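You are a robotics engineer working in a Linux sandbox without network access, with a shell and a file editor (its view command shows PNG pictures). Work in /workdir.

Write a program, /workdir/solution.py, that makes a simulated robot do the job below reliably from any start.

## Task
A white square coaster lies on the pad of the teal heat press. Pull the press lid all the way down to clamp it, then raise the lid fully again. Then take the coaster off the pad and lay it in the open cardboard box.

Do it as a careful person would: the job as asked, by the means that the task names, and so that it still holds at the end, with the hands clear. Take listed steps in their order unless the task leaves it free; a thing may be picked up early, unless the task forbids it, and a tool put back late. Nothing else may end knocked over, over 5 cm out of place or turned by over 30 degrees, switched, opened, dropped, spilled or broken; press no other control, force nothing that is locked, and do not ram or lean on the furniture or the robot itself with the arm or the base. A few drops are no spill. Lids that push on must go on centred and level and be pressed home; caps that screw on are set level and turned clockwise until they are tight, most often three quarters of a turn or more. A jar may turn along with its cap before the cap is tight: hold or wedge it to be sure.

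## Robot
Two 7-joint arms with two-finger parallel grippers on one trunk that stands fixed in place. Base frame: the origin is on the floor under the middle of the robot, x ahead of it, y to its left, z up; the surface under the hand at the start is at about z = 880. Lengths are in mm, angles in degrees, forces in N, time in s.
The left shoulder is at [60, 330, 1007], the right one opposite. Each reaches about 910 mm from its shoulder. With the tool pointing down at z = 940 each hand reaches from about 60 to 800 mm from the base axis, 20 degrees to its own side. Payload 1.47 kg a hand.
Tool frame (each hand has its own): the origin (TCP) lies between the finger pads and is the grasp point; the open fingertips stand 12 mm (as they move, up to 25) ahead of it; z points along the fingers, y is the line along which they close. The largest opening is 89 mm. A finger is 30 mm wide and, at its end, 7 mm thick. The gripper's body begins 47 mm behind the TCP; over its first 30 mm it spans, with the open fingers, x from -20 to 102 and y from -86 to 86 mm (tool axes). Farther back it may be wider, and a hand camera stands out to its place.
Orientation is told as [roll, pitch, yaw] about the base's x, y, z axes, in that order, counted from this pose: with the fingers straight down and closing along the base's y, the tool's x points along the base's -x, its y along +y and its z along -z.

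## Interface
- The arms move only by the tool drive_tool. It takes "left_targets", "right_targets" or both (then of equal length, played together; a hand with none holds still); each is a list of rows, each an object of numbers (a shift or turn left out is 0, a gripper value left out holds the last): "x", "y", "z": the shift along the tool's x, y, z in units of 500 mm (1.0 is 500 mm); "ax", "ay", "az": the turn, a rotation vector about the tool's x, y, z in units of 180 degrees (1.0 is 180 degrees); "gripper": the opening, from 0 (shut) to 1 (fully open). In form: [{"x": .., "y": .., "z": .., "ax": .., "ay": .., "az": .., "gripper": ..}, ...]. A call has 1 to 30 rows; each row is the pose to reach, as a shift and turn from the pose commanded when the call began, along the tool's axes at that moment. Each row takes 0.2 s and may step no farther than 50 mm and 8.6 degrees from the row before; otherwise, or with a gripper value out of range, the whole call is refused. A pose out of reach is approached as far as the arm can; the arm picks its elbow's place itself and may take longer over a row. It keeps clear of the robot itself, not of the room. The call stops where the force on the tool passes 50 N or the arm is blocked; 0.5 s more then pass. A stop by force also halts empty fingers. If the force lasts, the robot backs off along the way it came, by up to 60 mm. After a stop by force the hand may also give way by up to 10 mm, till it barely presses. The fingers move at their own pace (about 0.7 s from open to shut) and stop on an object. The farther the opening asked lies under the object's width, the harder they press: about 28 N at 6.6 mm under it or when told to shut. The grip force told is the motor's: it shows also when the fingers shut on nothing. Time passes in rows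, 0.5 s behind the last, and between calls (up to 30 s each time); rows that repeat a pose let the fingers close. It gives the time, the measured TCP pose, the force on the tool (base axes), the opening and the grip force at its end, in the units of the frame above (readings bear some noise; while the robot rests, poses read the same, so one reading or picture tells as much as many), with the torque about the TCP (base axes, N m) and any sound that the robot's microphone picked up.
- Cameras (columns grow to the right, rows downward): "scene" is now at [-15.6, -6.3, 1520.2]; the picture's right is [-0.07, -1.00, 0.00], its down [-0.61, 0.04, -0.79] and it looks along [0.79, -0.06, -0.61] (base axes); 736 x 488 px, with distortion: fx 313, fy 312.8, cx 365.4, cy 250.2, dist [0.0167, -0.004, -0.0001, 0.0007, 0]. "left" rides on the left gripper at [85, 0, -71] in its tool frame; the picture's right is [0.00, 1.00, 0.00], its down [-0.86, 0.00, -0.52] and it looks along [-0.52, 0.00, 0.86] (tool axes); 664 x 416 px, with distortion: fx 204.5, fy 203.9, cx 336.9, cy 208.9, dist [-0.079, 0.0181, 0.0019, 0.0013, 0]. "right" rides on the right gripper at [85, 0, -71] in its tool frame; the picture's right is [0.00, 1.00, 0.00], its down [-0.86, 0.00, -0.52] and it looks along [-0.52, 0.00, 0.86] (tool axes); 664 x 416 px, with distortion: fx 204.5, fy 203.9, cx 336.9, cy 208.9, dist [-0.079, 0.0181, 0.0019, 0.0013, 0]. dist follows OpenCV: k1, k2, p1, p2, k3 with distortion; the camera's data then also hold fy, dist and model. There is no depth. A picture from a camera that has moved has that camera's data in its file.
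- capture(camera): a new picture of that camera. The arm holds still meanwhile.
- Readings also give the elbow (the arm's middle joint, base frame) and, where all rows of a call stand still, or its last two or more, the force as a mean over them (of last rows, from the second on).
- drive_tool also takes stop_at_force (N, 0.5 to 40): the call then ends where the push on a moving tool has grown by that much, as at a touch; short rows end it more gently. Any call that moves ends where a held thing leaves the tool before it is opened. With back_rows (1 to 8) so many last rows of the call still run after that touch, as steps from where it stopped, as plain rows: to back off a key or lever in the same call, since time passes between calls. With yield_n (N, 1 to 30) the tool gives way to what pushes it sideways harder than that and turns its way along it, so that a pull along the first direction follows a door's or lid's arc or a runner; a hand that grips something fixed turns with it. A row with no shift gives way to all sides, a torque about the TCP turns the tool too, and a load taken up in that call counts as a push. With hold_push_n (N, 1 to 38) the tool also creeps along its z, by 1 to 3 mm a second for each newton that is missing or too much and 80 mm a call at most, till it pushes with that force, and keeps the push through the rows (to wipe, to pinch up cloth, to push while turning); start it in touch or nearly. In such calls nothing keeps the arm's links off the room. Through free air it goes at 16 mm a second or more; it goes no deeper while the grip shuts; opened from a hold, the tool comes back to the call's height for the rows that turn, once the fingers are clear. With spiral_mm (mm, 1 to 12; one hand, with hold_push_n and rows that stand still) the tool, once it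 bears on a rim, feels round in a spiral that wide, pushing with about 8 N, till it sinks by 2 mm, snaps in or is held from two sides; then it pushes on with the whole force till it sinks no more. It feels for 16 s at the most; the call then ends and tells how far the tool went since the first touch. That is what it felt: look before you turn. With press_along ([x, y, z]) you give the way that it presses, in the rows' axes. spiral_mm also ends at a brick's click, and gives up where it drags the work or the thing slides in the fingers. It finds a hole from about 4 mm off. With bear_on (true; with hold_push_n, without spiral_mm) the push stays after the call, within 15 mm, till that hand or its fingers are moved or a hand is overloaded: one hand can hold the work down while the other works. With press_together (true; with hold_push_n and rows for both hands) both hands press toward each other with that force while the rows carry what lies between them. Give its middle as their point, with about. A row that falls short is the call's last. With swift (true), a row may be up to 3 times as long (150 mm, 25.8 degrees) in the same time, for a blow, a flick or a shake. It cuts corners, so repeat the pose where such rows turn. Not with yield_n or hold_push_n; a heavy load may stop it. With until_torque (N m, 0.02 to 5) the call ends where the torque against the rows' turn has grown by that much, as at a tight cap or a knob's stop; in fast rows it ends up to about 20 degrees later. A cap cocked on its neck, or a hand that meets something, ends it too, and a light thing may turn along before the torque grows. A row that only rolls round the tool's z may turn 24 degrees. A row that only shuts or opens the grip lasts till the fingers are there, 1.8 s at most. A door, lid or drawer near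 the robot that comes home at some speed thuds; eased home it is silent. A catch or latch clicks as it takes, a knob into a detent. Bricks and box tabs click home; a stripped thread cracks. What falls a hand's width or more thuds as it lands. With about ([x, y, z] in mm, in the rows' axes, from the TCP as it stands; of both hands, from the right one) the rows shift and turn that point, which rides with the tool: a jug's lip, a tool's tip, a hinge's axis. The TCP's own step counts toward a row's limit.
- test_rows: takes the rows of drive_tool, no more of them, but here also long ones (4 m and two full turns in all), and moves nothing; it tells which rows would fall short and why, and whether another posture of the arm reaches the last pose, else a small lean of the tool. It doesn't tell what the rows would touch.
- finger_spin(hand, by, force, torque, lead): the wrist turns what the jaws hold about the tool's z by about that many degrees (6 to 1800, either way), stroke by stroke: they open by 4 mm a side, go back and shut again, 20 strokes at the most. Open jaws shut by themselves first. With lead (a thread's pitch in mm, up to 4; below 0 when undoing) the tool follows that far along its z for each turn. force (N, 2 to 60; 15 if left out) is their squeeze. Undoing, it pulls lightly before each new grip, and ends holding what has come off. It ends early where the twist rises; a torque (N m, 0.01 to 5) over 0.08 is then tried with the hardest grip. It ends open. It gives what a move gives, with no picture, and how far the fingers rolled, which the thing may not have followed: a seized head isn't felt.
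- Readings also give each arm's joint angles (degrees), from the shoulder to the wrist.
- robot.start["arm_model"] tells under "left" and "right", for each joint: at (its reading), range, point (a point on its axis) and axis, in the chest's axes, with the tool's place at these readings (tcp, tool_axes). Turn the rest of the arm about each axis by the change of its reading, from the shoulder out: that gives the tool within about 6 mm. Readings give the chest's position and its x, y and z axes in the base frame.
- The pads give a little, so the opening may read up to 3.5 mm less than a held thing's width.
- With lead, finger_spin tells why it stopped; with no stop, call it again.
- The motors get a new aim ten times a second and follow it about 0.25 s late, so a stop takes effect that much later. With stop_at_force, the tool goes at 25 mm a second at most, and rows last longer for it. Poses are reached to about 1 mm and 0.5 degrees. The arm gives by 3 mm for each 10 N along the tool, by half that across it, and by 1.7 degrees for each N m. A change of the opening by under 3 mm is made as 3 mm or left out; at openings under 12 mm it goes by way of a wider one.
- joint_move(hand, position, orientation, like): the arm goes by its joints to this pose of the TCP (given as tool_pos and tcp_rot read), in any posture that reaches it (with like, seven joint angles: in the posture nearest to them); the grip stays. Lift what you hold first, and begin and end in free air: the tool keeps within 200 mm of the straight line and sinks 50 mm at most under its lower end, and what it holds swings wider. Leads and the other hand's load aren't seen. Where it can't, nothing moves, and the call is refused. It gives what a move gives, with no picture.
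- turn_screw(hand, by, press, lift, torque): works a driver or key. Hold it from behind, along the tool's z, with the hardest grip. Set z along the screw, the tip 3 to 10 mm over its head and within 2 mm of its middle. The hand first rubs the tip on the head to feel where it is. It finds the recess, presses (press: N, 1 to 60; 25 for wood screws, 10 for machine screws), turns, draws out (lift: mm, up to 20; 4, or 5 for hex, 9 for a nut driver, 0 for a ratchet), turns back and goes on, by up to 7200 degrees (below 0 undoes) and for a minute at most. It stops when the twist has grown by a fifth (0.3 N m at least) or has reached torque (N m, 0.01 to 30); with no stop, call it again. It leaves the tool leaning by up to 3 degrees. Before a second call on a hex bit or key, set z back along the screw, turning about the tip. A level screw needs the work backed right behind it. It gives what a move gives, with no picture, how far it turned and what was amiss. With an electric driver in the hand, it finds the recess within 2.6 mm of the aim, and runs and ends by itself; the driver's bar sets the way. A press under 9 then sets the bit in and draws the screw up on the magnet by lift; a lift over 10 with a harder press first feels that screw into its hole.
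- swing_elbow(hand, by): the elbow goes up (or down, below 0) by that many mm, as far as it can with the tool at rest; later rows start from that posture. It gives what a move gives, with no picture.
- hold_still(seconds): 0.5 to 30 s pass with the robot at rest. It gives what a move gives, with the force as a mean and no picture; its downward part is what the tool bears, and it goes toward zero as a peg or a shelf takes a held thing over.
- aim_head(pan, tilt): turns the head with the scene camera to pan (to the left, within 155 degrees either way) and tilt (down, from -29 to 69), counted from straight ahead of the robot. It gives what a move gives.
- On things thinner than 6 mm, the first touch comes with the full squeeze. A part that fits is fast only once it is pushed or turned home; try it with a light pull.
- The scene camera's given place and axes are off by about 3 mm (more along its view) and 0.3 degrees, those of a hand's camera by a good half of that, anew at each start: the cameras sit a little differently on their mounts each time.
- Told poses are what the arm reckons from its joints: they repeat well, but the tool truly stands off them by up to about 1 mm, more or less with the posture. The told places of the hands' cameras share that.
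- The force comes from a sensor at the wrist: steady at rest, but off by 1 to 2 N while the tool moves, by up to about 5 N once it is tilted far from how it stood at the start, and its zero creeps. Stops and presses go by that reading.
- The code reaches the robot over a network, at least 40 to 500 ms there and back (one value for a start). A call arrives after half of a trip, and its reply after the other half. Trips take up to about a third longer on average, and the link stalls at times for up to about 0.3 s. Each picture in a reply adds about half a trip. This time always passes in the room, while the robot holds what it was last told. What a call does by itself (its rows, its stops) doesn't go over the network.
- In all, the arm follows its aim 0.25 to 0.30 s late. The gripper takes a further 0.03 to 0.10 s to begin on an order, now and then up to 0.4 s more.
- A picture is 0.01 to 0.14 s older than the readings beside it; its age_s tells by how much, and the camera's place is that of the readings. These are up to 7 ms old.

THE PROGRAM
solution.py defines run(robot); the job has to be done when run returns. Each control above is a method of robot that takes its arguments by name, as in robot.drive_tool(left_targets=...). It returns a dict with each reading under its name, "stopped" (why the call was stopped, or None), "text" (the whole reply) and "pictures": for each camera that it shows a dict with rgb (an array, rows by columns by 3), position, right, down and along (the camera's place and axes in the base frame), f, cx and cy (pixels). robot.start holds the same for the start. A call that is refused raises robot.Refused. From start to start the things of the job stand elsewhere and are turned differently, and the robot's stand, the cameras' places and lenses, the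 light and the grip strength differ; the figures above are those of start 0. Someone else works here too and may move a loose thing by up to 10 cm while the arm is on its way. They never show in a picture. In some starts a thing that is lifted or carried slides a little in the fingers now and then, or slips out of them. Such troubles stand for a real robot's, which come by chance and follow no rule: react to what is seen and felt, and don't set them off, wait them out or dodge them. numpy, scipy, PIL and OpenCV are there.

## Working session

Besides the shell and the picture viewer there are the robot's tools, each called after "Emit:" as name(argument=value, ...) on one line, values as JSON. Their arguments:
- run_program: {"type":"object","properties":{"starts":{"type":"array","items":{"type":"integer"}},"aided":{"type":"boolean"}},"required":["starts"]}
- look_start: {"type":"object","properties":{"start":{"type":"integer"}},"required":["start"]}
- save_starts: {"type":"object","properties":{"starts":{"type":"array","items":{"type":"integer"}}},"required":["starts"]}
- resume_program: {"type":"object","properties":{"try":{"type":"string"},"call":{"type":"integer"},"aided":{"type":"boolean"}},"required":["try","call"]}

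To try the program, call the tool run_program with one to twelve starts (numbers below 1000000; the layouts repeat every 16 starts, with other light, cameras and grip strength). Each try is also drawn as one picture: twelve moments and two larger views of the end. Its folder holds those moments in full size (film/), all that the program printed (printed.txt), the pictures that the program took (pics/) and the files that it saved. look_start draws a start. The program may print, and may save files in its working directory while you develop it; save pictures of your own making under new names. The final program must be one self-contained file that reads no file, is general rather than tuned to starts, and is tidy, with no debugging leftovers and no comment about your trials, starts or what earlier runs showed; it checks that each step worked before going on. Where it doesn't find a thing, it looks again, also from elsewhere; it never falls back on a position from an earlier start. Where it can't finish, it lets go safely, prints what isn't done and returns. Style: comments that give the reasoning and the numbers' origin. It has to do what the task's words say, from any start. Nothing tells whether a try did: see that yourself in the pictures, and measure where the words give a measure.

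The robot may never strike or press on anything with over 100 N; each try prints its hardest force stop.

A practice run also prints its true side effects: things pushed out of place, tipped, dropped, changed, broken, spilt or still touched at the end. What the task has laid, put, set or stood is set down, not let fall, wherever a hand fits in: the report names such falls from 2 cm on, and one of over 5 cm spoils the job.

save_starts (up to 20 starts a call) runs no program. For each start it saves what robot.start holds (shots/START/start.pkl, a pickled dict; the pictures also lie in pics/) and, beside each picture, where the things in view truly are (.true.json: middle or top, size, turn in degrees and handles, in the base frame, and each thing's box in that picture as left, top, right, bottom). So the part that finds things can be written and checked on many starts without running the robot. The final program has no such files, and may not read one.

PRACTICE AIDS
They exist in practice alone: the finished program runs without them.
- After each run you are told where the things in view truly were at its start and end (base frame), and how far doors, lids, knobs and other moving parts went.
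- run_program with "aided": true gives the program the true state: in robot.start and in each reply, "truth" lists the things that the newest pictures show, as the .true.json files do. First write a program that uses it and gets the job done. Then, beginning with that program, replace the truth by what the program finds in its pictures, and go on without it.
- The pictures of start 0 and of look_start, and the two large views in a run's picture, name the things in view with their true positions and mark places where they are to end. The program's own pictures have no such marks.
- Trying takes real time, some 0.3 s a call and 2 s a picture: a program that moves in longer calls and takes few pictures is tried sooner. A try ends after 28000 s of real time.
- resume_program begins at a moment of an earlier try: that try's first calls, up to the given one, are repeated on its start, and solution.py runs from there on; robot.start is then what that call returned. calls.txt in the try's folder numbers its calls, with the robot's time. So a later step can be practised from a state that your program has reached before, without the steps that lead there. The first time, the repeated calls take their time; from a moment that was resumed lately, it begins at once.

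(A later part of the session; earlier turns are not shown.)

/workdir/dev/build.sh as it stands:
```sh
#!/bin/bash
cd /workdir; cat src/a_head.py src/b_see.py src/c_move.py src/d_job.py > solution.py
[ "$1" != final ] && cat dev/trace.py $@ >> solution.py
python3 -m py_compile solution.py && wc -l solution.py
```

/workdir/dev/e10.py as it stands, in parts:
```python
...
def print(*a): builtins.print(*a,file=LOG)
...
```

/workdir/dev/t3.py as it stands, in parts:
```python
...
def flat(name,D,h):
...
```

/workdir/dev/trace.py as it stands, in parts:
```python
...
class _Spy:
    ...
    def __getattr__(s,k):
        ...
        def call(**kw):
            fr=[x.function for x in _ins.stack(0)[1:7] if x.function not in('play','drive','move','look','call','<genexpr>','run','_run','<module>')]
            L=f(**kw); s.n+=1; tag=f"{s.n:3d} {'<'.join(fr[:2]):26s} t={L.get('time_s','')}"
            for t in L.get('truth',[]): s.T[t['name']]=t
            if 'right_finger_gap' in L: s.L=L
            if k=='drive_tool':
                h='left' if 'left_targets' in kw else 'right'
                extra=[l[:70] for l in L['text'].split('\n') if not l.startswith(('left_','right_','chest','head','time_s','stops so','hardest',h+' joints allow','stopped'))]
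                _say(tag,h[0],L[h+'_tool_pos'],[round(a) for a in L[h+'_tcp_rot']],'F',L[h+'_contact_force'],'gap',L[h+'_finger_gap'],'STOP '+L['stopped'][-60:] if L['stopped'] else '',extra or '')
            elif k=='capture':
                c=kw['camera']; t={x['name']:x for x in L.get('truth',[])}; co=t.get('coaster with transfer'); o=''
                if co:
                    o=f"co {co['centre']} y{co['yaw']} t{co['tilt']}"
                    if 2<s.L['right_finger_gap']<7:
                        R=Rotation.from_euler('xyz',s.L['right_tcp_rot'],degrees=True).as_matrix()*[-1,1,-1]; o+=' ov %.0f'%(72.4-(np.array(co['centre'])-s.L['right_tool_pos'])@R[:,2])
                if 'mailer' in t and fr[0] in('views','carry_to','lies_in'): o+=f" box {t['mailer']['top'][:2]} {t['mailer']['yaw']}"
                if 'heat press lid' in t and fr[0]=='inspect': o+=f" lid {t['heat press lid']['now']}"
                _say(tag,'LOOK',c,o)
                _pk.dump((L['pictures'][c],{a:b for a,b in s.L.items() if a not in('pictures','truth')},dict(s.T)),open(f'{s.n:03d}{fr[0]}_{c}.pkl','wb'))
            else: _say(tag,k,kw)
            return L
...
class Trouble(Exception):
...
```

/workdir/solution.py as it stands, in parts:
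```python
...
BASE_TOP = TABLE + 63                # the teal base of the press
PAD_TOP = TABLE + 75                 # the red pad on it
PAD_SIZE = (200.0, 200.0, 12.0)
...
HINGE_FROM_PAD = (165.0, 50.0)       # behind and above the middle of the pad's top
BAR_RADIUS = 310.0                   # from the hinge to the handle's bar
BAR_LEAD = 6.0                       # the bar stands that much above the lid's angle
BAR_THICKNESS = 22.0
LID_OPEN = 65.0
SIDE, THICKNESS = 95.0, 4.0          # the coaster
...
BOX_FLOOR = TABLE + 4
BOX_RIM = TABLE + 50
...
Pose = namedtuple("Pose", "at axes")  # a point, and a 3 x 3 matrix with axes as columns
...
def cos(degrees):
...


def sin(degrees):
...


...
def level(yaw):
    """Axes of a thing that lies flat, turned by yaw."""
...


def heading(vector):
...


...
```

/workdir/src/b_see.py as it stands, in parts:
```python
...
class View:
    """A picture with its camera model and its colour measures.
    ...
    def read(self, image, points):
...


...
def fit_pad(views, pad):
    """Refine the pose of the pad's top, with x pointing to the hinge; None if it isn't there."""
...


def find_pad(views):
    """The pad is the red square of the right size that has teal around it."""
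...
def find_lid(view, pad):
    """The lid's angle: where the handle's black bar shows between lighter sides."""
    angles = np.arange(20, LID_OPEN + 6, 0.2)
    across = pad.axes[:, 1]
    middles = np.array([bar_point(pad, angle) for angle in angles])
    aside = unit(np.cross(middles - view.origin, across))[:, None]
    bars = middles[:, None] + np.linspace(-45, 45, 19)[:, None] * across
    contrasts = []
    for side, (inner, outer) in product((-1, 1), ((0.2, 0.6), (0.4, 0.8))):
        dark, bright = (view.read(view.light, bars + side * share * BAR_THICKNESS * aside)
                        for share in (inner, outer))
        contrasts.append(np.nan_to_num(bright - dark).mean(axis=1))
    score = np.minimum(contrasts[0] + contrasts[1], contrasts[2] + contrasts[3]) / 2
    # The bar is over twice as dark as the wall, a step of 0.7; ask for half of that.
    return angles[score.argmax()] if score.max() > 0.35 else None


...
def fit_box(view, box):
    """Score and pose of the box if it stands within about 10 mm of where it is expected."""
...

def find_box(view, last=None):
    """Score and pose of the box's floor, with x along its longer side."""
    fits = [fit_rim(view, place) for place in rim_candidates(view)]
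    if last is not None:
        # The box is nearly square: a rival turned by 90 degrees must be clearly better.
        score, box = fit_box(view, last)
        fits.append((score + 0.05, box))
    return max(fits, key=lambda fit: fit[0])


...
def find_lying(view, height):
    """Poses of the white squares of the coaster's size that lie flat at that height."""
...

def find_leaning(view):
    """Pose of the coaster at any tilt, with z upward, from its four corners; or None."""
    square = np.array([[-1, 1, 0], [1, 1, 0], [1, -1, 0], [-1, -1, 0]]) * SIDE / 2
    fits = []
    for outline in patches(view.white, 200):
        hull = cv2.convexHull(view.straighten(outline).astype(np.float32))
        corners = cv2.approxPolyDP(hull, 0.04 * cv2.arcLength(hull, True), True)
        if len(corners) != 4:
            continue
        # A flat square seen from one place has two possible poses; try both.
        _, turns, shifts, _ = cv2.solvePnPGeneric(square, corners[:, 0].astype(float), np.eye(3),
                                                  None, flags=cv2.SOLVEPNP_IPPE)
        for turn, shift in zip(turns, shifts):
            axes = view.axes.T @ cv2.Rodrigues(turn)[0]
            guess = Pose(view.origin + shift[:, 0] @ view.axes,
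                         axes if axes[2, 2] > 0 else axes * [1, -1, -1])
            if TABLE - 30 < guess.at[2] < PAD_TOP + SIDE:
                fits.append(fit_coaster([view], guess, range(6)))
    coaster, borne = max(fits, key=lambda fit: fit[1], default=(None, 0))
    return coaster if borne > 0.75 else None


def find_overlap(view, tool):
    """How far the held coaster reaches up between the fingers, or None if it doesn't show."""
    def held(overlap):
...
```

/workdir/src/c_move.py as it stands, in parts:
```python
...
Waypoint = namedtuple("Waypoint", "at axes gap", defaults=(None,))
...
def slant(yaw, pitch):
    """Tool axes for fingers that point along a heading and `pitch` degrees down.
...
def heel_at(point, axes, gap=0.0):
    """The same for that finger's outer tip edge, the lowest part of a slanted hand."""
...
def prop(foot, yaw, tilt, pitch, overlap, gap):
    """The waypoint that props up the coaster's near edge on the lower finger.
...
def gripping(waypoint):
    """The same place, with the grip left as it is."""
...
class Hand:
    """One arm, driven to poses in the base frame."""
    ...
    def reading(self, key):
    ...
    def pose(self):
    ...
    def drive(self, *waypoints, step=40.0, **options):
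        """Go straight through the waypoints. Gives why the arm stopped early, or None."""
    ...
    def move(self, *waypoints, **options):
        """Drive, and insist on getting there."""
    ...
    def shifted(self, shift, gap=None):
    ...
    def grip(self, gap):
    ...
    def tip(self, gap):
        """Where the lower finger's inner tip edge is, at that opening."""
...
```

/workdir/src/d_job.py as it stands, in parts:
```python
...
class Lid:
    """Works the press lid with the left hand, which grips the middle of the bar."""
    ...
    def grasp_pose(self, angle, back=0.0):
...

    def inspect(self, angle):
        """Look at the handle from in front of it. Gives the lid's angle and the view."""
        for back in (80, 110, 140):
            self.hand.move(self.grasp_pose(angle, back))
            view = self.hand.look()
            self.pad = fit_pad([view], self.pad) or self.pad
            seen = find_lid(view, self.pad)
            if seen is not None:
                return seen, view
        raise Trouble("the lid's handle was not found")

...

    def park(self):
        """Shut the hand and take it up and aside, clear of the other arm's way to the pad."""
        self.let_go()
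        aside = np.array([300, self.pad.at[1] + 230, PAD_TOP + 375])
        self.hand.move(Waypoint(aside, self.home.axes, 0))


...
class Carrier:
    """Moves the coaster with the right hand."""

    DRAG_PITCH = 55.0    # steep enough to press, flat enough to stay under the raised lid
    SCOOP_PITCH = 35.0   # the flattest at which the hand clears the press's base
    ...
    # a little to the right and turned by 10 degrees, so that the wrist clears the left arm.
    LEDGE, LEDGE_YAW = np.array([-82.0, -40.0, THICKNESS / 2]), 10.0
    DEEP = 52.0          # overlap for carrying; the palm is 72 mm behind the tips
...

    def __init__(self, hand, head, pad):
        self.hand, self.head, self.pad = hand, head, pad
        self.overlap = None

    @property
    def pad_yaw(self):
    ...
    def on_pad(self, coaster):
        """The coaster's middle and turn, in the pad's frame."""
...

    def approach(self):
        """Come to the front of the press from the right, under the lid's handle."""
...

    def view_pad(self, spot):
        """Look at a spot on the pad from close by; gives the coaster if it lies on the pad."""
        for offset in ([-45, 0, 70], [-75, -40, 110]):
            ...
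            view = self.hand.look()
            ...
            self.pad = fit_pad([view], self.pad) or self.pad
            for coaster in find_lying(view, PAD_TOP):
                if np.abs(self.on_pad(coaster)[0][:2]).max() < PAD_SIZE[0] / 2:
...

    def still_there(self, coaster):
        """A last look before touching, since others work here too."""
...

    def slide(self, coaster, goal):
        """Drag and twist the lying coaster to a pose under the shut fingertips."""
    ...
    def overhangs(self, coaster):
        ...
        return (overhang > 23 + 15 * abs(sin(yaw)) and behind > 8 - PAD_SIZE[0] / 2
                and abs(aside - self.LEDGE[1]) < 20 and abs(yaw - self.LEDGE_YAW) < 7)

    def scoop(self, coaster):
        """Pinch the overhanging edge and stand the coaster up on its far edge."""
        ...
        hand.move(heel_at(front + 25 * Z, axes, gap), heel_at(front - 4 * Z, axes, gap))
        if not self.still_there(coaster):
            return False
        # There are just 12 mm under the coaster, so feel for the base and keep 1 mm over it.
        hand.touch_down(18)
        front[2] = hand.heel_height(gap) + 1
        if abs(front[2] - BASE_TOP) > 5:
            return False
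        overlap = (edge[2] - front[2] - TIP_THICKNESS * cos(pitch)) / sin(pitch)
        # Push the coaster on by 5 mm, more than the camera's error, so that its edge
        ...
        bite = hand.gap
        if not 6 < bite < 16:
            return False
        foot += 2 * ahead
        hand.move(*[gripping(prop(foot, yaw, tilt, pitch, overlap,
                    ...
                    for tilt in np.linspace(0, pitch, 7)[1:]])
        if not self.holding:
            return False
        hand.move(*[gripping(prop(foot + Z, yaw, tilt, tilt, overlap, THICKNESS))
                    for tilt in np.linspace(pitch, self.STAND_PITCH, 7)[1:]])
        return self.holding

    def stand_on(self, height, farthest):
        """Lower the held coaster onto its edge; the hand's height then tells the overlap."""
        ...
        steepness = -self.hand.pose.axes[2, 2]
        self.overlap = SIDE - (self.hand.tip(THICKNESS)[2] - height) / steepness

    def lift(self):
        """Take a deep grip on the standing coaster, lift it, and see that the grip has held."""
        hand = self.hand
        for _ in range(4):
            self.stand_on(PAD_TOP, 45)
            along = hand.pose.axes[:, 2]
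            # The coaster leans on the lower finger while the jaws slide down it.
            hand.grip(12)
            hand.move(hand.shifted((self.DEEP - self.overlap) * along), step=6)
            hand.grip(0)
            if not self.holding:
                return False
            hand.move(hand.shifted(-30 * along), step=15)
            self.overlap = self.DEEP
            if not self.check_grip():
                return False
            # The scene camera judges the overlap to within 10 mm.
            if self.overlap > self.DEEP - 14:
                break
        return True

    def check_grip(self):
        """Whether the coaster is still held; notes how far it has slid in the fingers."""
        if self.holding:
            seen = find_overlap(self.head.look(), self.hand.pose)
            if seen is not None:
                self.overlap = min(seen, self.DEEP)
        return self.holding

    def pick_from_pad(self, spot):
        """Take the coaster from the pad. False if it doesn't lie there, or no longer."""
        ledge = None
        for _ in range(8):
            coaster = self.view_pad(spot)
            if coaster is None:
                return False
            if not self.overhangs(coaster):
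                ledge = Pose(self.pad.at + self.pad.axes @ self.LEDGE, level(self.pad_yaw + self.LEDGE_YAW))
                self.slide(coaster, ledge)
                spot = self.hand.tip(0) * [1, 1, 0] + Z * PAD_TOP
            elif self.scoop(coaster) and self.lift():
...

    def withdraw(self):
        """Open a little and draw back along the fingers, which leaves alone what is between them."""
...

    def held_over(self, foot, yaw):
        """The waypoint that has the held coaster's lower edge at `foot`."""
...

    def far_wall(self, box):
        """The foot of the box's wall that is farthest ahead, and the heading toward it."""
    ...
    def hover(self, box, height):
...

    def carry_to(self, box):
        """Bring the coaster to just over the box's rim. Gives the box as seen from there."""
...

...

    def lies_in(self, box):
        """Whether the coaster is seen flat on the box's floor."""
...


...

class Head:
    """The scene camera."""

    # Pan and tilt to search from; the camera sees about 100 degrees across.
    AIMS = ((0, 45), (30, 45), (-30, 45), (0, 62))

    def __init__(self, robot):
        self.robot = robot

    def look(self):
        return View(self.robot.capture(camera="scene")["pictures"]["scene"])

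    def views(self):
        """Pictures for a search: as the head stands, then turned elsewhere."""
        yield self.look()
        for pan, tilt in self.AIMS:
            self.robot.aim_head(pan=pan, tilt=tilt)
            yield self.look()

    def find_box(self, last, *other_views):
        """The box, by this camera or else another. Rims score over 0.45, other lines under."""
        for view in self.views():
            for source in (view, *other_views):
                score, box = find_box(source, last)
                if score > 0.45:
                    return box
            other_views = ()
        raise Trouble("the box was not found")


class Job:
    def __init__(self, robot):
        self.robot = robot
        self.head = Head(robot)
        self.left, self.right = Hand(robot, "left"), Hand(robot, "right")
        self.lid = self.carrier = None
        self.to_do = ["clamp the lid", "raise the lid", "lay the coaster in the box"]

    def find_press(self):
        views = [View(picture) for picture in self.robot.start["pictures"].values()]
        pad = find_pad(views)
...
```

```bash
cd /workdir; cat runs/013_start53/log.txt | sed 's/, /,/g; s/  */ /g' | cut -c1-170
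```

```text
 = fit_pad ([538.2,218.0,955.0] y-0.1 t0)
 1 inspect<work_lid t=3.9 l [527.5,218.0,1333.4] [-65,0,90] F [0.2,0.0,-0.3] gap 45.6 
 2 inspect<work_lid t= LOOK left co [540.0,220.0,957.0] y0.0 t0 lid 65.0
 = fit_pad ([539.5,221.1,955.0] y-0.0 t0)
 = find_lid 64.40
 3 take<work_lid t=4.8 l [560.5,220.2,1314.7] [-65,0,90] F [0.1,-0.4,-0.4] gap 45.6 
 4 take<work_lid t=7.2 l [598.1,221.6,1299.4] [-65,0,90] F [0.1,-0.3,-0.2] gap 45.6 
 5 grip<take t=8.2 l [598.4,221.8,1299.1] [-65,0,90] F [0.2,0.1,0.0] gap 21.6 
 6 swing<swing_to t=9.7 l [522.2,222.0,1263.4] [-61,0,90] F [1.2,-1.2,5.1] gap 21.6 
 7 swing<swing_to t=11.1 l [459.2,221.7,1203.4] [-56,0,90] F [-1.5,1.4,1.7] gap 21.6 
 8 swing<swing_to t=12.4 l [415.2,221.9,1132.1] [-51,0,90] F [0.8,0.7,2.1] gap 21.6 
 9 swing<swing_to t=13.8 l [391.2,221.4,1049.2] [-46,0,90] F [2.5,1.0,-0.3] gap 21.6 
 10 swing<clamp t=14.7 l [391.2,221.4,1049.1] [-46,0,90] F [-1.3,0.5,-0.4] gap 21.6 
 11 swing<clamp t=15.4 l [390.6,221.6,1045.4] [-46,0,90] F [0.8,0.8,-0.3] gap 21.6 ['heard: click']
 12 swing<clamp t=16.2 l [390.7,221.7,1044.4] [-46,0,90] F [2.5,0.8,0.8] gap 21.6 
 13 swing<clamp t=17.1 l [390.6,221.7,1043.9] [-46,0,90] F [3.4,-2.0,7.0] gap 21.6 
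 14 swing<clamp t=17.9 l [390.6,221.6,1043.7] [-46,0,90] F [1.3,1.4,12.4] gap 21.6 
 15 swing<clamp t=18.7 l [390.6,221.6,1043.5] [-46,0,90] F [2.0,-1.8,17.4] gap 21.6 
 16 swing<swing_to t=20.1 l [402.7,221.3,1106.5] [-48,0,90] F [-24.6,5.3,-2.1] gap 21.6 
 17 swing<swing_to t=21.5 l [439.7,221.1,1188.0] [-53,0,90] F [-13.3,0.1,-1.7] gap 21.6 
 18 swing<swing_to t=22.9 l [497.3,221.3,1254.5] [-58,0,90] F [-10.3,-0.7,-2.9] gap 21.6 
 19 swing<swing_to t=24.2 l [572.2,221.5,1300.8] [-62,0,90] F [-8.0,-0.7,-13.2] gap 21.6 
 20 swing<open_fully t=25.1 l [575.1,221.6,1302.1] [-63,0,90] F [-8.9,-0.5,-11.4] gap 22.1 
 21 swing<open_fully t=25.9 l [578.8,221.6,1303.7] [-63,0,90] F [-8.8,-0.7,-10.9] gap 22.1 
 22 swing<open_fully t=26.7 l [581.4,221.5,1304.5] [-63,0,90] F [-9.4,-0.2,-9.6] gap 22.1 
 23 swing<open_fully t=27.6 l [584.7,221.5,1305.3] [-64,0,90] F [-8.5,-0.2,-8.0] gap 22.1 
 24 swing<open_fully t=28.4 l [585.3,221.6,1306.0] [-64,0,90] F [-15.6,1.3,-10.2] gap 22.1 
 25 swing<open_fully t=29.2 l [585.3,221.5,1306.0] [-64,0,90] F [-26.4,4.8,-14.2] gap 22.1 
 26 swing<open_fully t=30.0 l [584.8,221.6,1305.6] [-64,0,90] F [4.2,-5.3,-1.1] gap 22.1 
 27 grip<let_go t=31.4 l [584.8,221.5,1305.7] [-64,0,90] F [0.1,-0.3,-0.4] gap 45.6 
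 28 let_go<work_lid t=32.5 l [512.5,225.2,1341.6] [-64,0,90] F [0.2,-0.5,-0.5] gap 45.6 
 29 inspect<work_lid t=33.5 l [528.5,220.5,1333.3] [-65,0,90] F [0.1,-0.2,-0.6] gap 45.6 
 30 inspect<work_lid t= LOOK left co [540.0,220.0,957.0] y0.0 t0 lid 64.9
 = fit_pad ([539.8,221.3,955.0] y-0.1 t0)
 = find_lid 64.40
 31 park<work_lid t=37.3 l [299.4,452.6,1328.2] [-1,0,0] F [0.3,-0.3,-0.3] gap 0.0 
 32 move_coaster t= LOOK right co [540.0,220.0,957.0] y0.0 t0
 33 views<find_box t= LOOK scene co [540.0,220.0,957.0] y0.0 t0 box [272.0,-40.0] -92.0
 = find_box [0.83 ([266.8,-41.3,884.0] y88.2 t0)]
 34 approach<move_coaster t=41.6 r [406.7,71.7,1134.2] [35,0,-90] F [1.3,0.2,1.4] gap 0.0 
 35 view_pad<pick_from_pad t=44.0 r [485.2,221.1,1049.1] [35,0,-90] F [1.6,0.7,0.7] gap 0.0 
 36 view_pad<pick_from_pad t= LOOK right co [540.0,220.0,957.0] y0.0 t0
 = fit_pad ([539.9,218.2,955.0] y0.0 t0)
 = fit_coaster [([540.0,218.4,957.0] y0.0 t0) 1.00]
 37 slide<pick_from_pad t=46.2 r [535.9,218.7,989.4] [35,0,-90] F [1.8,0.5,0.6] gap 0.0 
 38 still_there<slide t= LOOK right co [540.0,220.0,957.0] y0.0 t0
 = fit_coaster [([540.0,217.2,957.0] y-0.1 t0) 0.82]
 39 touch_down<slide t=48.2 r [535.7,218.9,981.6] [35,0,-90] F [1.5,0.2,2.0] gap 0.0 STOP ose now lies on the row's line,as far along as the tool got 
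 40 slide<pick_from_pad t=50.8 r [454.1,177.7,981.5] [36,0,-80] F [2.7,1.4,3.7] gap 0.0 
 41 slide<pick_from_pad t=52.4 r [455.3,178.0,999.3] [35,0,-80] F [1.6,0.7,0.5] gap 0.0 
 42 view_pad<pick_from_pad t=53.4 r [416.0,180.2,1049.3] [35,0,-90] F [2.2,0.5,0.4] gap 0.0 
 43 view_pad<pick_from_pad t= LOOK right co [458.0,179.0,957.0] y9.0 t0
 = fit_pad ([538.8,217.8,955.0] y-0.0 t0)
 = fit_coaster [([457.9,177.7,957.0] y9.4 t0) 1.00]
 44 scoop<pick_from_pad t=55.0 r [385.0,166.3,979.5] [55,0,-81] F [2.6,0.8,0.5] gap 19.9 
 45 still_there<scoop t= LOOK right co [458.0,179.0,957.0] y9.0 t0
 = fit_coaster [([458.7,177.1,957.0] y10.3 t0) 0.82]
 46 touch_down<scoop t=57.0 r [385.1,166.4,969.4] [55,0,-81] F [2.7,0.7,1.5] gap 19.5 STOP ose now lies on the row's line,as far along as the tool got 
 47 scoop<pick_from_pad t=59.0 r [412.1,170.0,970.9] [55,0,-81] F [2.5,1.3,0.5] gap 19.9 
 48 grip<scoop t=60.0 r [412.3,170.4,974.8] [56,0,-81] F [2.0,0.4,4.6] gap 11.1 
 49 scoop<pick_from_pad t=61.8 r [425.9,172.3,1015.5] [55,0,-80] F [2.3,0.6,2.8] gap 4.4 
 50 scoop<pick_from_pad t=63.9 r [481.6,180.9,1056.0] [17,0,-81] F [0.6,0.2,0.0] gap 4.0 
 51 touch_down<stand_on t=65.1 r [481.2,181.2,1055.9] [18,0,-81] F [0.9,0.0,0.9] gap 4.0 STOP ose now lies on the row's line,as far along as the tool got 
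 52 grip<lift t=66.0 r [481.2,181.2,1055.7] [18,0,-81] F [0.8,0.1,0.4] gap 12.0 
 53 lift<pick_from_pad t=68.0 r [492.6,183.2,1019.8] [18,0,-81] F [0.8,0.3,0.4] gap 12.0 
 54 grip<lift t=69.1 r [492.7,183.2,1020.0] [18,0,-81] F [0.9,0.4,0.8] gap 4.0 
 55 lift<pick_from_pad t=70.2 r [482.9,181.8,1049.0] [18,0,-81] F [0.9,0.2,0.0] gap 4.0 
 56 check_grip<lift t= LOOK scene co [488.0,185.0,1030.0] y9.0 t72 ov 53
 = fit_coaster [([491.0,185.1,1021.9] y8.6 t73) 0.81]
 = find_overlap 44.00
 57 carry_to<move_coaster t=72.4 r [453.5,31.3,1049.3] [12,0,-90] F [0.5,0.2,0.2] gap 4.0 
 58 hover<carry_to t=74.2 r [309.9,-42.5,1049.3] [12,0,-92] F [0.8,0.2,-0.3] gap 4.0 
 59 carry_to<move_coaster t= LOOK right co [314.0,-41.0,1030.0] y-1.0 t78 ov 53 box [272.0,-40.0] -92.0
 60 views<find_box t= LOOK scene co [314.0,-41.0,1030.0] y-1.0 t78 ov 53 box [272.0,-40.0] -92.0
 = fit_box [0.80 ([265.8,-40.9,884.0] y88.3 t0)]
 = find_box [0.85 ([265.8,-40.9,884.0] y88.3 t0)]
 = fit_box [0.65 ([270.8,-41.9,884.0] y88.3 t0)]
 61 check_grip<carry_to t= LOOK scene co [314.0,-41.0,1030.0] y-1.0 t78 ov 53
 = fit_coaster [([315.9,-40.4,1020.4] y-10.6 t78) 0.55]
 = find_overlap 42.88
 62 hover<carry_to t=76.5 r [314.3,-43.0,1021.5] [12,0,-92] F [0.5,0.3,0.3] gap 4.0 
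 63 views<find_box t= LOOK scene co [318.0,-42.0,1002.0] y-3.0 t78 ov 53 box [272.0,-40.0] -92.0
 = fit_box [0.76 ([265.6,-41.0,884.0] y88.2 t0)]
 = find_box [0.81 ([265.6,-41.0,884.0] y88.2 t0)]
 64 touch_down<stand_on t=84.4 r [314.5,-42.0,950.6] [12,0,-92] F [0.4,-0.3,1.1] gap 4.0 STOP ose now lies on the row's line,as far along as the tool got 
 65 lay_down<move_coaster t=85.2 r [321.5,-44.2,951.6] [12,0,-92] F [0.4,0.0,0.4] gap 16.0 
 66 lay_down<move_coaster t=89.2 r [273.8,-42.2,914.7] [12,0,-92] F [0.8,0.1,0.7] gap 56.1 
 67 lay_down<move_coaster t=90.8 r [261.3,-41.6,915.2] [12,0,-92] F [0.7,0.1,0.6] gap 56.1 
 68 lay_down<move_coaster t=92.5 r [261.9,-41.3,1035.4] [12,0,-92] F [0.7,0.4,0.1] gap 56.1 
 69 lies_in<move_coaster t= LOOK right co [299.0,-40.0,886.0] y-2.0 t0 box [276.0,-40.0] -92.0
 = fit_coaster [([297.9,-41.5,886.0] y-1.6 t0) 1.00]
```

```bash
cd /workdir; python3 - <<'E'
s=open('src/d_job.py').read()
def cut(a,b,new):
    global s
    i=s.index(a); j=s.index(b,i) if b else len(s); s=s[:i]+new+s[j:]
cut("    def inspect(self, angle):","    def park(self):",'''    def inspect(self, expected):
        """Look at the handle from in front of it, and give the lid's angle."""
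        for back in (80, 110, 140):
            self.hand.move(self.grasp_pose(expected, back))
            view = self.hand.look()
            self.pad = fit_pad([view], self.pad) or self.pad
            angle = find_lid(view, self.pad)
            if angle is not None:
                return angle
        raise Trouble("the lid's handle was not found")

    def take(self, angle):
        self.hand.move(self.grasp_pose(angle, 45))
        self.near = True
        self.hand.move(self.grasp_pose(angle), step=5, stop_at_force=15)
        self.tare = self.hand.reading("contact_force")
        self.hand.grip(0)
        self.check_hold()

    def check_hold(self):
        if abs(self.hand.gap - BAR_THICKNESS) > 5:
            raise Trouble("the lid's handle is not between the fingers")

    def let_go(self):
        if self.near:
            self.hand.grip(self.GAP)
            self.hand.move(self.hand.shifted(-80 * self.hand.pose.axes[:, 2]))
            self.near = False

    @property
    def angle(self):
        """The lid's angle, by where the gripping hand is."""
        at, axes = self.hand.pose
        behind, _, above = (at + self.SHORT * axes[:, 2] - self.pad.at) @ self.pad.axes
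        return heading([HINGE_FROM_PAD[0] - behind, above - HINGE_FROM_PAD[1]]) - BAR_LEAD

    @property
    def opening_way(self):
        return self.pad.axes @ [sin(self.angle + BAR_LEAD), 0, cos(self.angle + BAR_LEAD)]

    @property
    def load(self):
        """The lid's push on the hand, counted toward open."""
        return (self.hand.reading("contact_force") - self.tare) @ self.opening_way

    def swing_to(self, goal):
        """Follow the bar's arc, in stages short enough to stay within a millimetre of it."""
        stages = np.linspace(self.angle, goal, int(abs(goal - self.angle) / 16) + 2)
        for start, end in zip(stages, stages[1:]):
            self.hand.move(*[gripping(self.grasp_pose(a)) for a in np.linspace(start, end, 5)[1:]])
            self.check_hold()

    def nudge(self, by):
        """Tell the hand a small angle farther along the arc, whether or not the lid follows."""
        self.hand.move(self.hand.shifted(np.radians(by) * BAR_RADIUS * self.opening_way))
        self.check_hold()

    def clamp(self):
        """Pull the gripped lid down till its catch has clicked and it bears on the pad."""
        self.hand.clicked = False
        self.swing_to(2.5)
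        for _ in range(16):
            # Without a click go on to 36 N; one more nudge would near the 50 N stop.
            if self.load > (14 if self.hand.clicked else 36):
                break
            self.nudge(-self.NUDGE)
        # The hinge's place is good to some 5 mm, which is one degree at the bar.
        if self.angle > 2 or self.load < 14:
            raise Trouble(f"the lid was not felt to shut; it stands at {self.angle:.0f} degrees")

    def open_fully(self):
        """Raise the gripped lid till its stop is felt, then take the strain off."""
        self.swing_to(max(self.angle, LID_OPEN - 4))
        running = np.clip(-self.load, 8, 25)       # the hinge's friction, about 10 N
        for _ in range(16):
            if -self.load > running + 8:
                self.nudge(self.load / self.STIFFNESS)
                return
            self.nudge(self.NUDGE)
        raise Trouble("the lid's upper stop was not felt")

''')
s=s.replace('''        self.overlap = None

''','''        self.overlap = self.DEEP     # how far the held coaster reaches in between the fingers
        self.misjudged = 0.0         # what the scene camera adds to that

''')
cut("    def approach(self):","    def view_pad",'''    def gate(self):
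        """A place right of the pad, low and clear of the raised lid, by which to come and go."""
        return heel_at(self.pad.at + self.pad.axes @ [-125, -150, 154],
                       slant(self.pad_yaw, self.DRAG_PITCH))

''')
cut("    def lift(self):","    def withdraw",'''    def lift(self):
        """Take a deep grip on the standing coaster, lift it, and see that the grip has held."""
        hand = self.hand
        for _ in range(4):
            self.stand_on(PAD_TOP, 45)
            along = hand.pose.axes[:, 2]
            # The coaster leans on the lower finger while the jaws slide down it.
            hand.grip(12)
            hand.move(hand.shifted((self.DEEP - self.overlap) * along), step=6)
            hand.grip(0)
            self.overlap = self.DEEP
            # The overlap is known now, which shows the camera's error of up to 10 mm.
            seen = find_overlap(self.head.look(), hand.pose)
            self.misjudged = 0.0 if seen is None else np.clip(seen - self.DEEP, -12, 12)
            hand.move(hand.shifted(-30 * along), step=15)
            self.check_grip()
            # A grip that has given by more than a little is taken afresh.
            if self.overlap > self.DEEP - 12:
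                return

    def check_grip(self):
        """Make sure that the coaster is still held, and note how far it has slid."""
        if not self.holding:
            raise Trouble("the coaster slipped out of the fingers")
        seen = find_overlap(self.head.look(), self.hand.pose)
        if seen is not None:
            self.overlap = min(seen - self.misjudged, self.DEEP)

    def bring_to(self, spot, goal, arrived):
        """Slide the coaster, which lies near `spot` on the pad, till it is seen to have arrived."""
        for _ in range(6):
            coaster = self.view_pad(spot)
            if arrived(coaster):
                return coaster
            self.slide(coaster, Pose(self.pad.at + self.pad.axes @ goal.at, self.pad.axes @ goal.axes))
            spot = self.hand.tip(0) * [1, 1, 0] + Z * PAD_TOP
        raise Trouble("the coaster could not be slid into place")

    def centre(self, spot):
        """Slide the coaster back to the middle of the pad and take the hand away."""
        home = self.hand.pose
        self.hand.move(self.gate())
        self.bring_to(spot, Pose(np.zeros(3), level(0)),
                      lambda coaster: np.abs(self.on_pad(coaster)[0]).max() < 20)
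        self.hand.move(self.gate(), Waypoint(*home))

    def pick(self, spot):
        """Take the coaster off the pad and bring it out from under the lid."""
        self.hand.move(self.gate())
        self.scoop(self.bring_to(spot, self.LEDGE, self.overhangs))
        self.lift()
        # Sideways first: the straight way to the box may lead through the raised lid.
        self.hand.move(Waypoint(self.hand.pose.at + self.pad.axes @ [-30, -150, 0],
                                slant(self.pad_yaw, self.LAY_PITCH)), step=30)

''')
cut("    def withdraw","    def held_over",'''    def back_off(self):
        """Get clear after a mishap; what lies between the fingers but isn't held stays behind."""
        hand = self.hand
        if self.holding:
            hand.drive(hand.shifted(max(PAD_TOP + 70 - hand.tip(0)[2], 0) * Z), step=15)
            return
        if 2 < hand.gap < 20:
            hand.grip(20)
        hand.drive(hand.shifted(-40 * hand.pose.axes[:, 2] + 10 * Z), step=10)
        hand.drive(hand.shifted(max(PAD_TOP + 90 - hand.tip(0)[2], 0) * Z), step=20)

''')
s=s.replace('''    LEDGE, LEDGE_YAW = np.array([-82.0, -40.0, THICKNESS / 2]), 10.0''','''    LEDGE = Pose(np.array([-82.0, -40.0, 0.0]), level(10))''')
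s=s.replace("abs(aside - self.LEDGE[1]) < 20 and abs(yaw - self.LEDGE_YAW) < 7)","abs(aside - self.LEDGE.at[1]) < 20 and abs(yaw - heading(self.LEDGE.axes[:, 0])) < 7)")
s=s.replace('''"""Look at a spot on the pad from close by; gives the coaster if it lies on the pad."""''','''"""Look at a spot on the pad from close by, and give the coaster's pose."""''')
cut("            for coaster in find_lying(view, PAD_TOP):","    def still_there",'''            coaster = find_on_pad(view, self.pad)
            if coaster:
                return coaster
        raise Trouble("the coaster does not lie on the pad")

''')
s=s.replace('''        if not self.still_there(coaster):
            return False
''','''        if not self.still_there(coaster):
            raise Trouble("the coaster has been moved")
''').replace('''        if abs(front[2] - BASE_TOP) > 5:
            return False
''','''        if abs(front[2] - BASE_TOP) > 5:
            raise Trouble("the finger did not get down beside the pad")
''').replace('''        if not 6 < bite < 16:
            return False
''','''        if not 6 < bite < 16:
            raise Trouble("the fingers missed the coaster's edge")
''').replace('''        if not self.holding:
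            return False
        hand.move(*[gripping(prop(foot + Z''','''        if not self.holding:
            raise Trouble("the coaster's edge slipped out of the fingers")
        hand.move(*[gripping(prop(foot + Z''').replace('''self.STAND_PITCH, 7)[1:]])
        return self.holding
''','''self.STAND_PITCH, 7)[1:]])
''')
cut("    def carry_to(self, box):","    def lies_in",'''    def set_in(self):
        """Stand the held coaster on the box's floor, before the far wall. Gives the box."""
        rim = BOX_RIM - BOX_FLOOR
        self.hover(self.head.box or self.head.find_box(), rim + 45)
        view = self.hand.look()
        if self.head.box_has_moved(view):
            raise Trouble("the box has been moved")
        # The scene camera finds the box to within 10 mm, the hand's to within 4.
        score, box = fit_box(view, self.head.box)
        if score < 0.35:
            box = self.head.box
        self.check_grip()
        self.hover(box, rim + 15)
        if self.head.box_has_moved():
            raise Trouble("the box has been moved")
        self.stand_on(BOX_FLOOR, self.hand.tip(THICKNESS)[2] - BOX_FLOOR - 20)
        # Touch can't tell the box's floor from the table, so look once more.
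        if self.head.box_has_moved():
            raise Trouble("the box has been moved")
        return box

    def lay_flat(self, wall, yaw):
        """Lower the coaster, which stands before a wall, on the near finger till it is flat."""
        hand, ahead = self.hand, level(yaw)[:, 0]
        hand.move(prop(wall - self.FOOT_ROOM * ahead, yaw, self.LAY_PITCH, self.LAY_PITCH, self.overlap, 16))
        hand.move(*[prop(wall - room * ahead, yaw, tilt, self.LAY_PITCH, overlap, gap)
                    for tilt, overlap, gap, room in self.RECLINE], step=6)
        # Its edge is now 20 mm up and slides down the finger as that draws back.
        hand.move(hand.shifted(-12 * ahead), step=3)
        hand.move(hand.shifted(120 * Z), step=25)

    def put_back(self):
        """Lay the held coaster on the pad again."""
        foot = self.pad.at + self.pad.axes @ [-45, -40, 0]
        above = self.held_over(foot + 30 * Z, self.pad_yaw)
        self.hand.move(above._replace(at=above.at + self.pad.axes @ [-30, -150, 0]), above)
        self.stand_on(PAD_TOP, 60)
        self.lay_flat(foot + self.FOOT_ROOM * self.pad.axes[:, 0], self.pad_yaw)

''')
s=s.replace('''        self.overlap = SIDE - (self.hand.tip(THICKNESS)[2] - height) / steepness
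''','''        overlap = SIDE - (self.hand.tip(THICKNESS)[2] - height) / steepness
        if not self.holding or not 3 < overlap < self.DEEP + 12:
            raise Trouble("the coaster did not come to stand where it should")
        self.overlap = overlap
''')
cut("class Head:",None,'''class Head:
    """The scene camera, which also keeps track of the box."""

    # Pan and tilt to search from; the camera sees about 100 degrees across.
    AIMS = ((30, 45), (-30, 45), (0, 62), (0, 42))

    def __init__(self, robot):
        self.robot = robot
        self.box = None

    def look(self):
        return View(self.robot.capture(camera="scene")["pictures"]["scene"])

    def search(self, find, *other_views):
        """What `find` gives for this view, else for the others, else with the head turned."""
        def views():
            yield self.look()
            yield from other_views
            for pan, tilt in self.AIMS:
                self.robot.aim_head(pan=pan, tilt=tilt)
                yield self.look()

        return next((found for found in map(find, views()) if found is not None), None)

    def find_box(self, *other_views):
        self.box = self.search(lambda view: find_box(view, self.box), *other_views)
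        if self.box is None:
            raise Trouble("the box was not found")
        return self.box

    def box_has_moved(self, *other_views):
        """Look for the box again. One camera repeats its place to 2 mm, two agree to 8."""
        before = self.box
        return np.linalg.norm(self.find_box(*other_views).at - before.at) > 8


class Job:
    TRIES = 5

    def __init__(self, robot):
        self.robot = robot
        self.head = Head(robot)
        self.left, self.right = Hand(robot, "left"), Hand(robot, "right")
        self.lid = self.carrier = None
        self.clamped = self.raised = self.laid = False

    def attempt(self, step, mend):
        """Do a step; if it fails, get clear and try it again from what is then seen."""
        for tries_left in reversed(range(self.TRIES)):
            try:
                return step()
            except Trouble as trouble:
                if not tries_left:
                    raise
                print(f"Trying again: {trouble}.")
                mend()

    def find_press(self):
        views = [View(picture) for picture in self.robot.start["pictures"].values()]
        pad = find_pad(views) or self.head.search(lambda view: find_pad([view]))
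        if pad is None:
            raise Trouble("the heat press was not found")
        self.lid = Lid(self.left, pad)
        self.carrier = Carrier(self.right, self.head, pad)

    def find_coaster(self, hand):
        """The middle of the coaster, which has to lie on the pad."""
        coaster = self.head.search(lambda view: find_on_pad(view, self.lid.pad), hand.look())
        if coaster is None:
            raise Trouble("the coaster does not lie on the pad")
        return coaster.at

    def lid_angle(self):
        """The lid's angle from close by, after a look from afar has told where to stand."""
        rough = find_lid(self.head.look(), self.lid.pad)
        return self.lid.inspect(LID_OPEN if rough is None else rough)

    def work_lid(self):
        lid = self.lid
        angle = self.lid_angle()
        if not self.clamped:
            spot = self.find_coaster(self.left)
            # Moved so far that it sticks out, it would be clamped only in part.
            if np.abs((spot - lid.pad.at) @ lid.pad.axes).max() > (PAD_SIZE[0] - SIDE) / 2:
                lid.park()
                self.carrier.centre(spot)
                angle = self.lid_angle()
        lid.take(angle)
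        if not self.clamped:
            lid.clamp()
            self.clamped = True
        lid.open_fully()
        lid.let_go()
        # The hand's camera judges the angle to about a degree.
        if lid.inspect(LID_OPEN) < LID_OPEN - 2:
            raise Trouble("the lid did not stay up")
        self.raised = True
        lid.park()

    def move_coaster(self):
        carrier = self.carrier
        if not carrier.holding:
            box = self.head.find_box(self.right.look())
            if carrier.lies_in(box):
                self.laid = True
                return
            carrier.pick(self.find_coaster(self.right))
        box = carrier.set_in()
        carrier.lay_flat(*carrier.far_wall(box))
        if not carrier.lies_in(box):
            raise Trouble("the coaster is not seen to lie flat in the box")
        self.laid = True

    def do(self):
        self.find_press()
        self.attempt(self.work_lid, self.lid.let_go)
        self.attempt(self.move_coaster, self.carrier.back_off)
        # The lid is held up by friction alone. From afar its angle is good to 2 degrees.
        angle = find_lid(self.head.look(), self.carrier.pad)
        if angle is not None and angle < LID_OPEN - 3:
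            self.raised = False
            self.attempt(self.work_lid, self.lid.let_go)

    def give_up(self):
        """Leave everything resting, with the hands free and clear."""
        if self.lid is None:
            return
        for step in (self.lid.let_go, self.carrier.back_off,
                     lambda: self.carrier.holding and self.carrier.put_back()):
            try:
                step()
            except (Trouble, self.robot.Refused) as trouble:
                print(f"While letting go: {trouble}.")


def run(robot):
    job = Job(robot)
    try:
        job.do()
        print("Done: the lid was clamped and raised again, and the coaster lies in the box.")
    except (Trouble, robot.Refused) as trouble:
        job.give_up()
        steps = (("clamping the lid", job.clamped), ("raising the lid", job.raised),
                 ("laying the coaster in the box", job.laid))
        print(f"Not done: {', '.join(name for name, done in steps if not done)}; {trouble}.")
''')
open('src/d_job.py','w').write(s)
s=open('src/b_see.py').read()
s=s.replace('''"""Score and pose of the box's floor, with x along its longer side."""''','''"""Pose of the middle of the box's floor, with x along its longer side, or None."""''')
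s=s.replace('''    return max(fits, key=lambda fit: fit[0])
''','''    score, box = max(fits, key=lambda fit: fit[0])
    # A rim in full view scores 0.5 to 0.8, wood grain and shadows under 0.4.
    return box if score > 0.45 else None
''').replace("np.arange(20, LID_OPEN + 6, 0.2)","np.arange(-2, LID_OPEN + 6, 0.2)")
s=s.replace('''def find_leaning(view):''','''def find_on_pad(view, pad):
    """Pose of the coaster if it lies flat with its middle on the pad, else None."""
    for coaster in find_lying(view, PAD_TOP):
        if np.abs((coaster.at - pad.at) @ pad.axes).max() < PAD_SIZE[0] / 2:
            return coaster
    return None


def find_leaning(view):''')
open('src/b_see.py','w').write(s)
s=open('dev/trace.py').read()
s=s.replace("'<genexpr>','run'","'<genexpr>','<lambda>','attempt','do','views','search','run'").replace("in('views','carry_to','lies_in')","in('find_box','set_in','lies_in')").replace("'STOP '+L['stopped'][-60:]","'STOP '+L['stopped'].split(':')[-1][:45]").replace("_ins.stack(0)[1:7]","_ins.stack(0)[1:12]").replace("{fr[0]}_{c}.pkl","{(fr+[\"end\"])[0]}_{c}.pkl").replace("fr[0] in","(fr+[''])[0] in").replace("fr[0]=='inspect'","(fr+[''])[0] in('inspect','lid_angle','')")
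open('dev/trace.py','w').write(s)
E
dev/build.sh; cat > dev/summ.py <<'E'
import sys,re,glob
for d in sorted(glob.glob(f'/workdir/runs/{sys.argv[1]}*')):
    L=open(d+'/log.txt').read().split('\n'); o=[]
    F=[max(abs(float(x)) for x in m.split(',')) for l in L for m in re.findall(r"F \[([^\]]*)\]",l)]
    ov=[m for l in L for m in re.findall(r"find_overlap ([0-9-]+|None)",l)]; tv=[m for l in L if 'check_grip' in l for m in re.findall(r" ov (-?\d+)",l)]
    lid=[m for l in L for m in re.findall(r"find_lid ([0-9-]+\.\d|None)",l)]
    print(d.split('/')[-1],'Fmax',max(F),'click',sum('click' in l for l in L),'lid',*lid,'| ov',*ov,'true',*tv,'| slides',sum('touch_down<slide' in l for l in L),'/',sum('still_there<slide' in l for l in L),[l.strip()[8:] for l in L if 'TROUBLE' in l] or '',[x for l in L for x in re.findall(r"\['(.*)'\]",l) if 'click' not in x] or '')
E
```

```text
1125 solution.py
```

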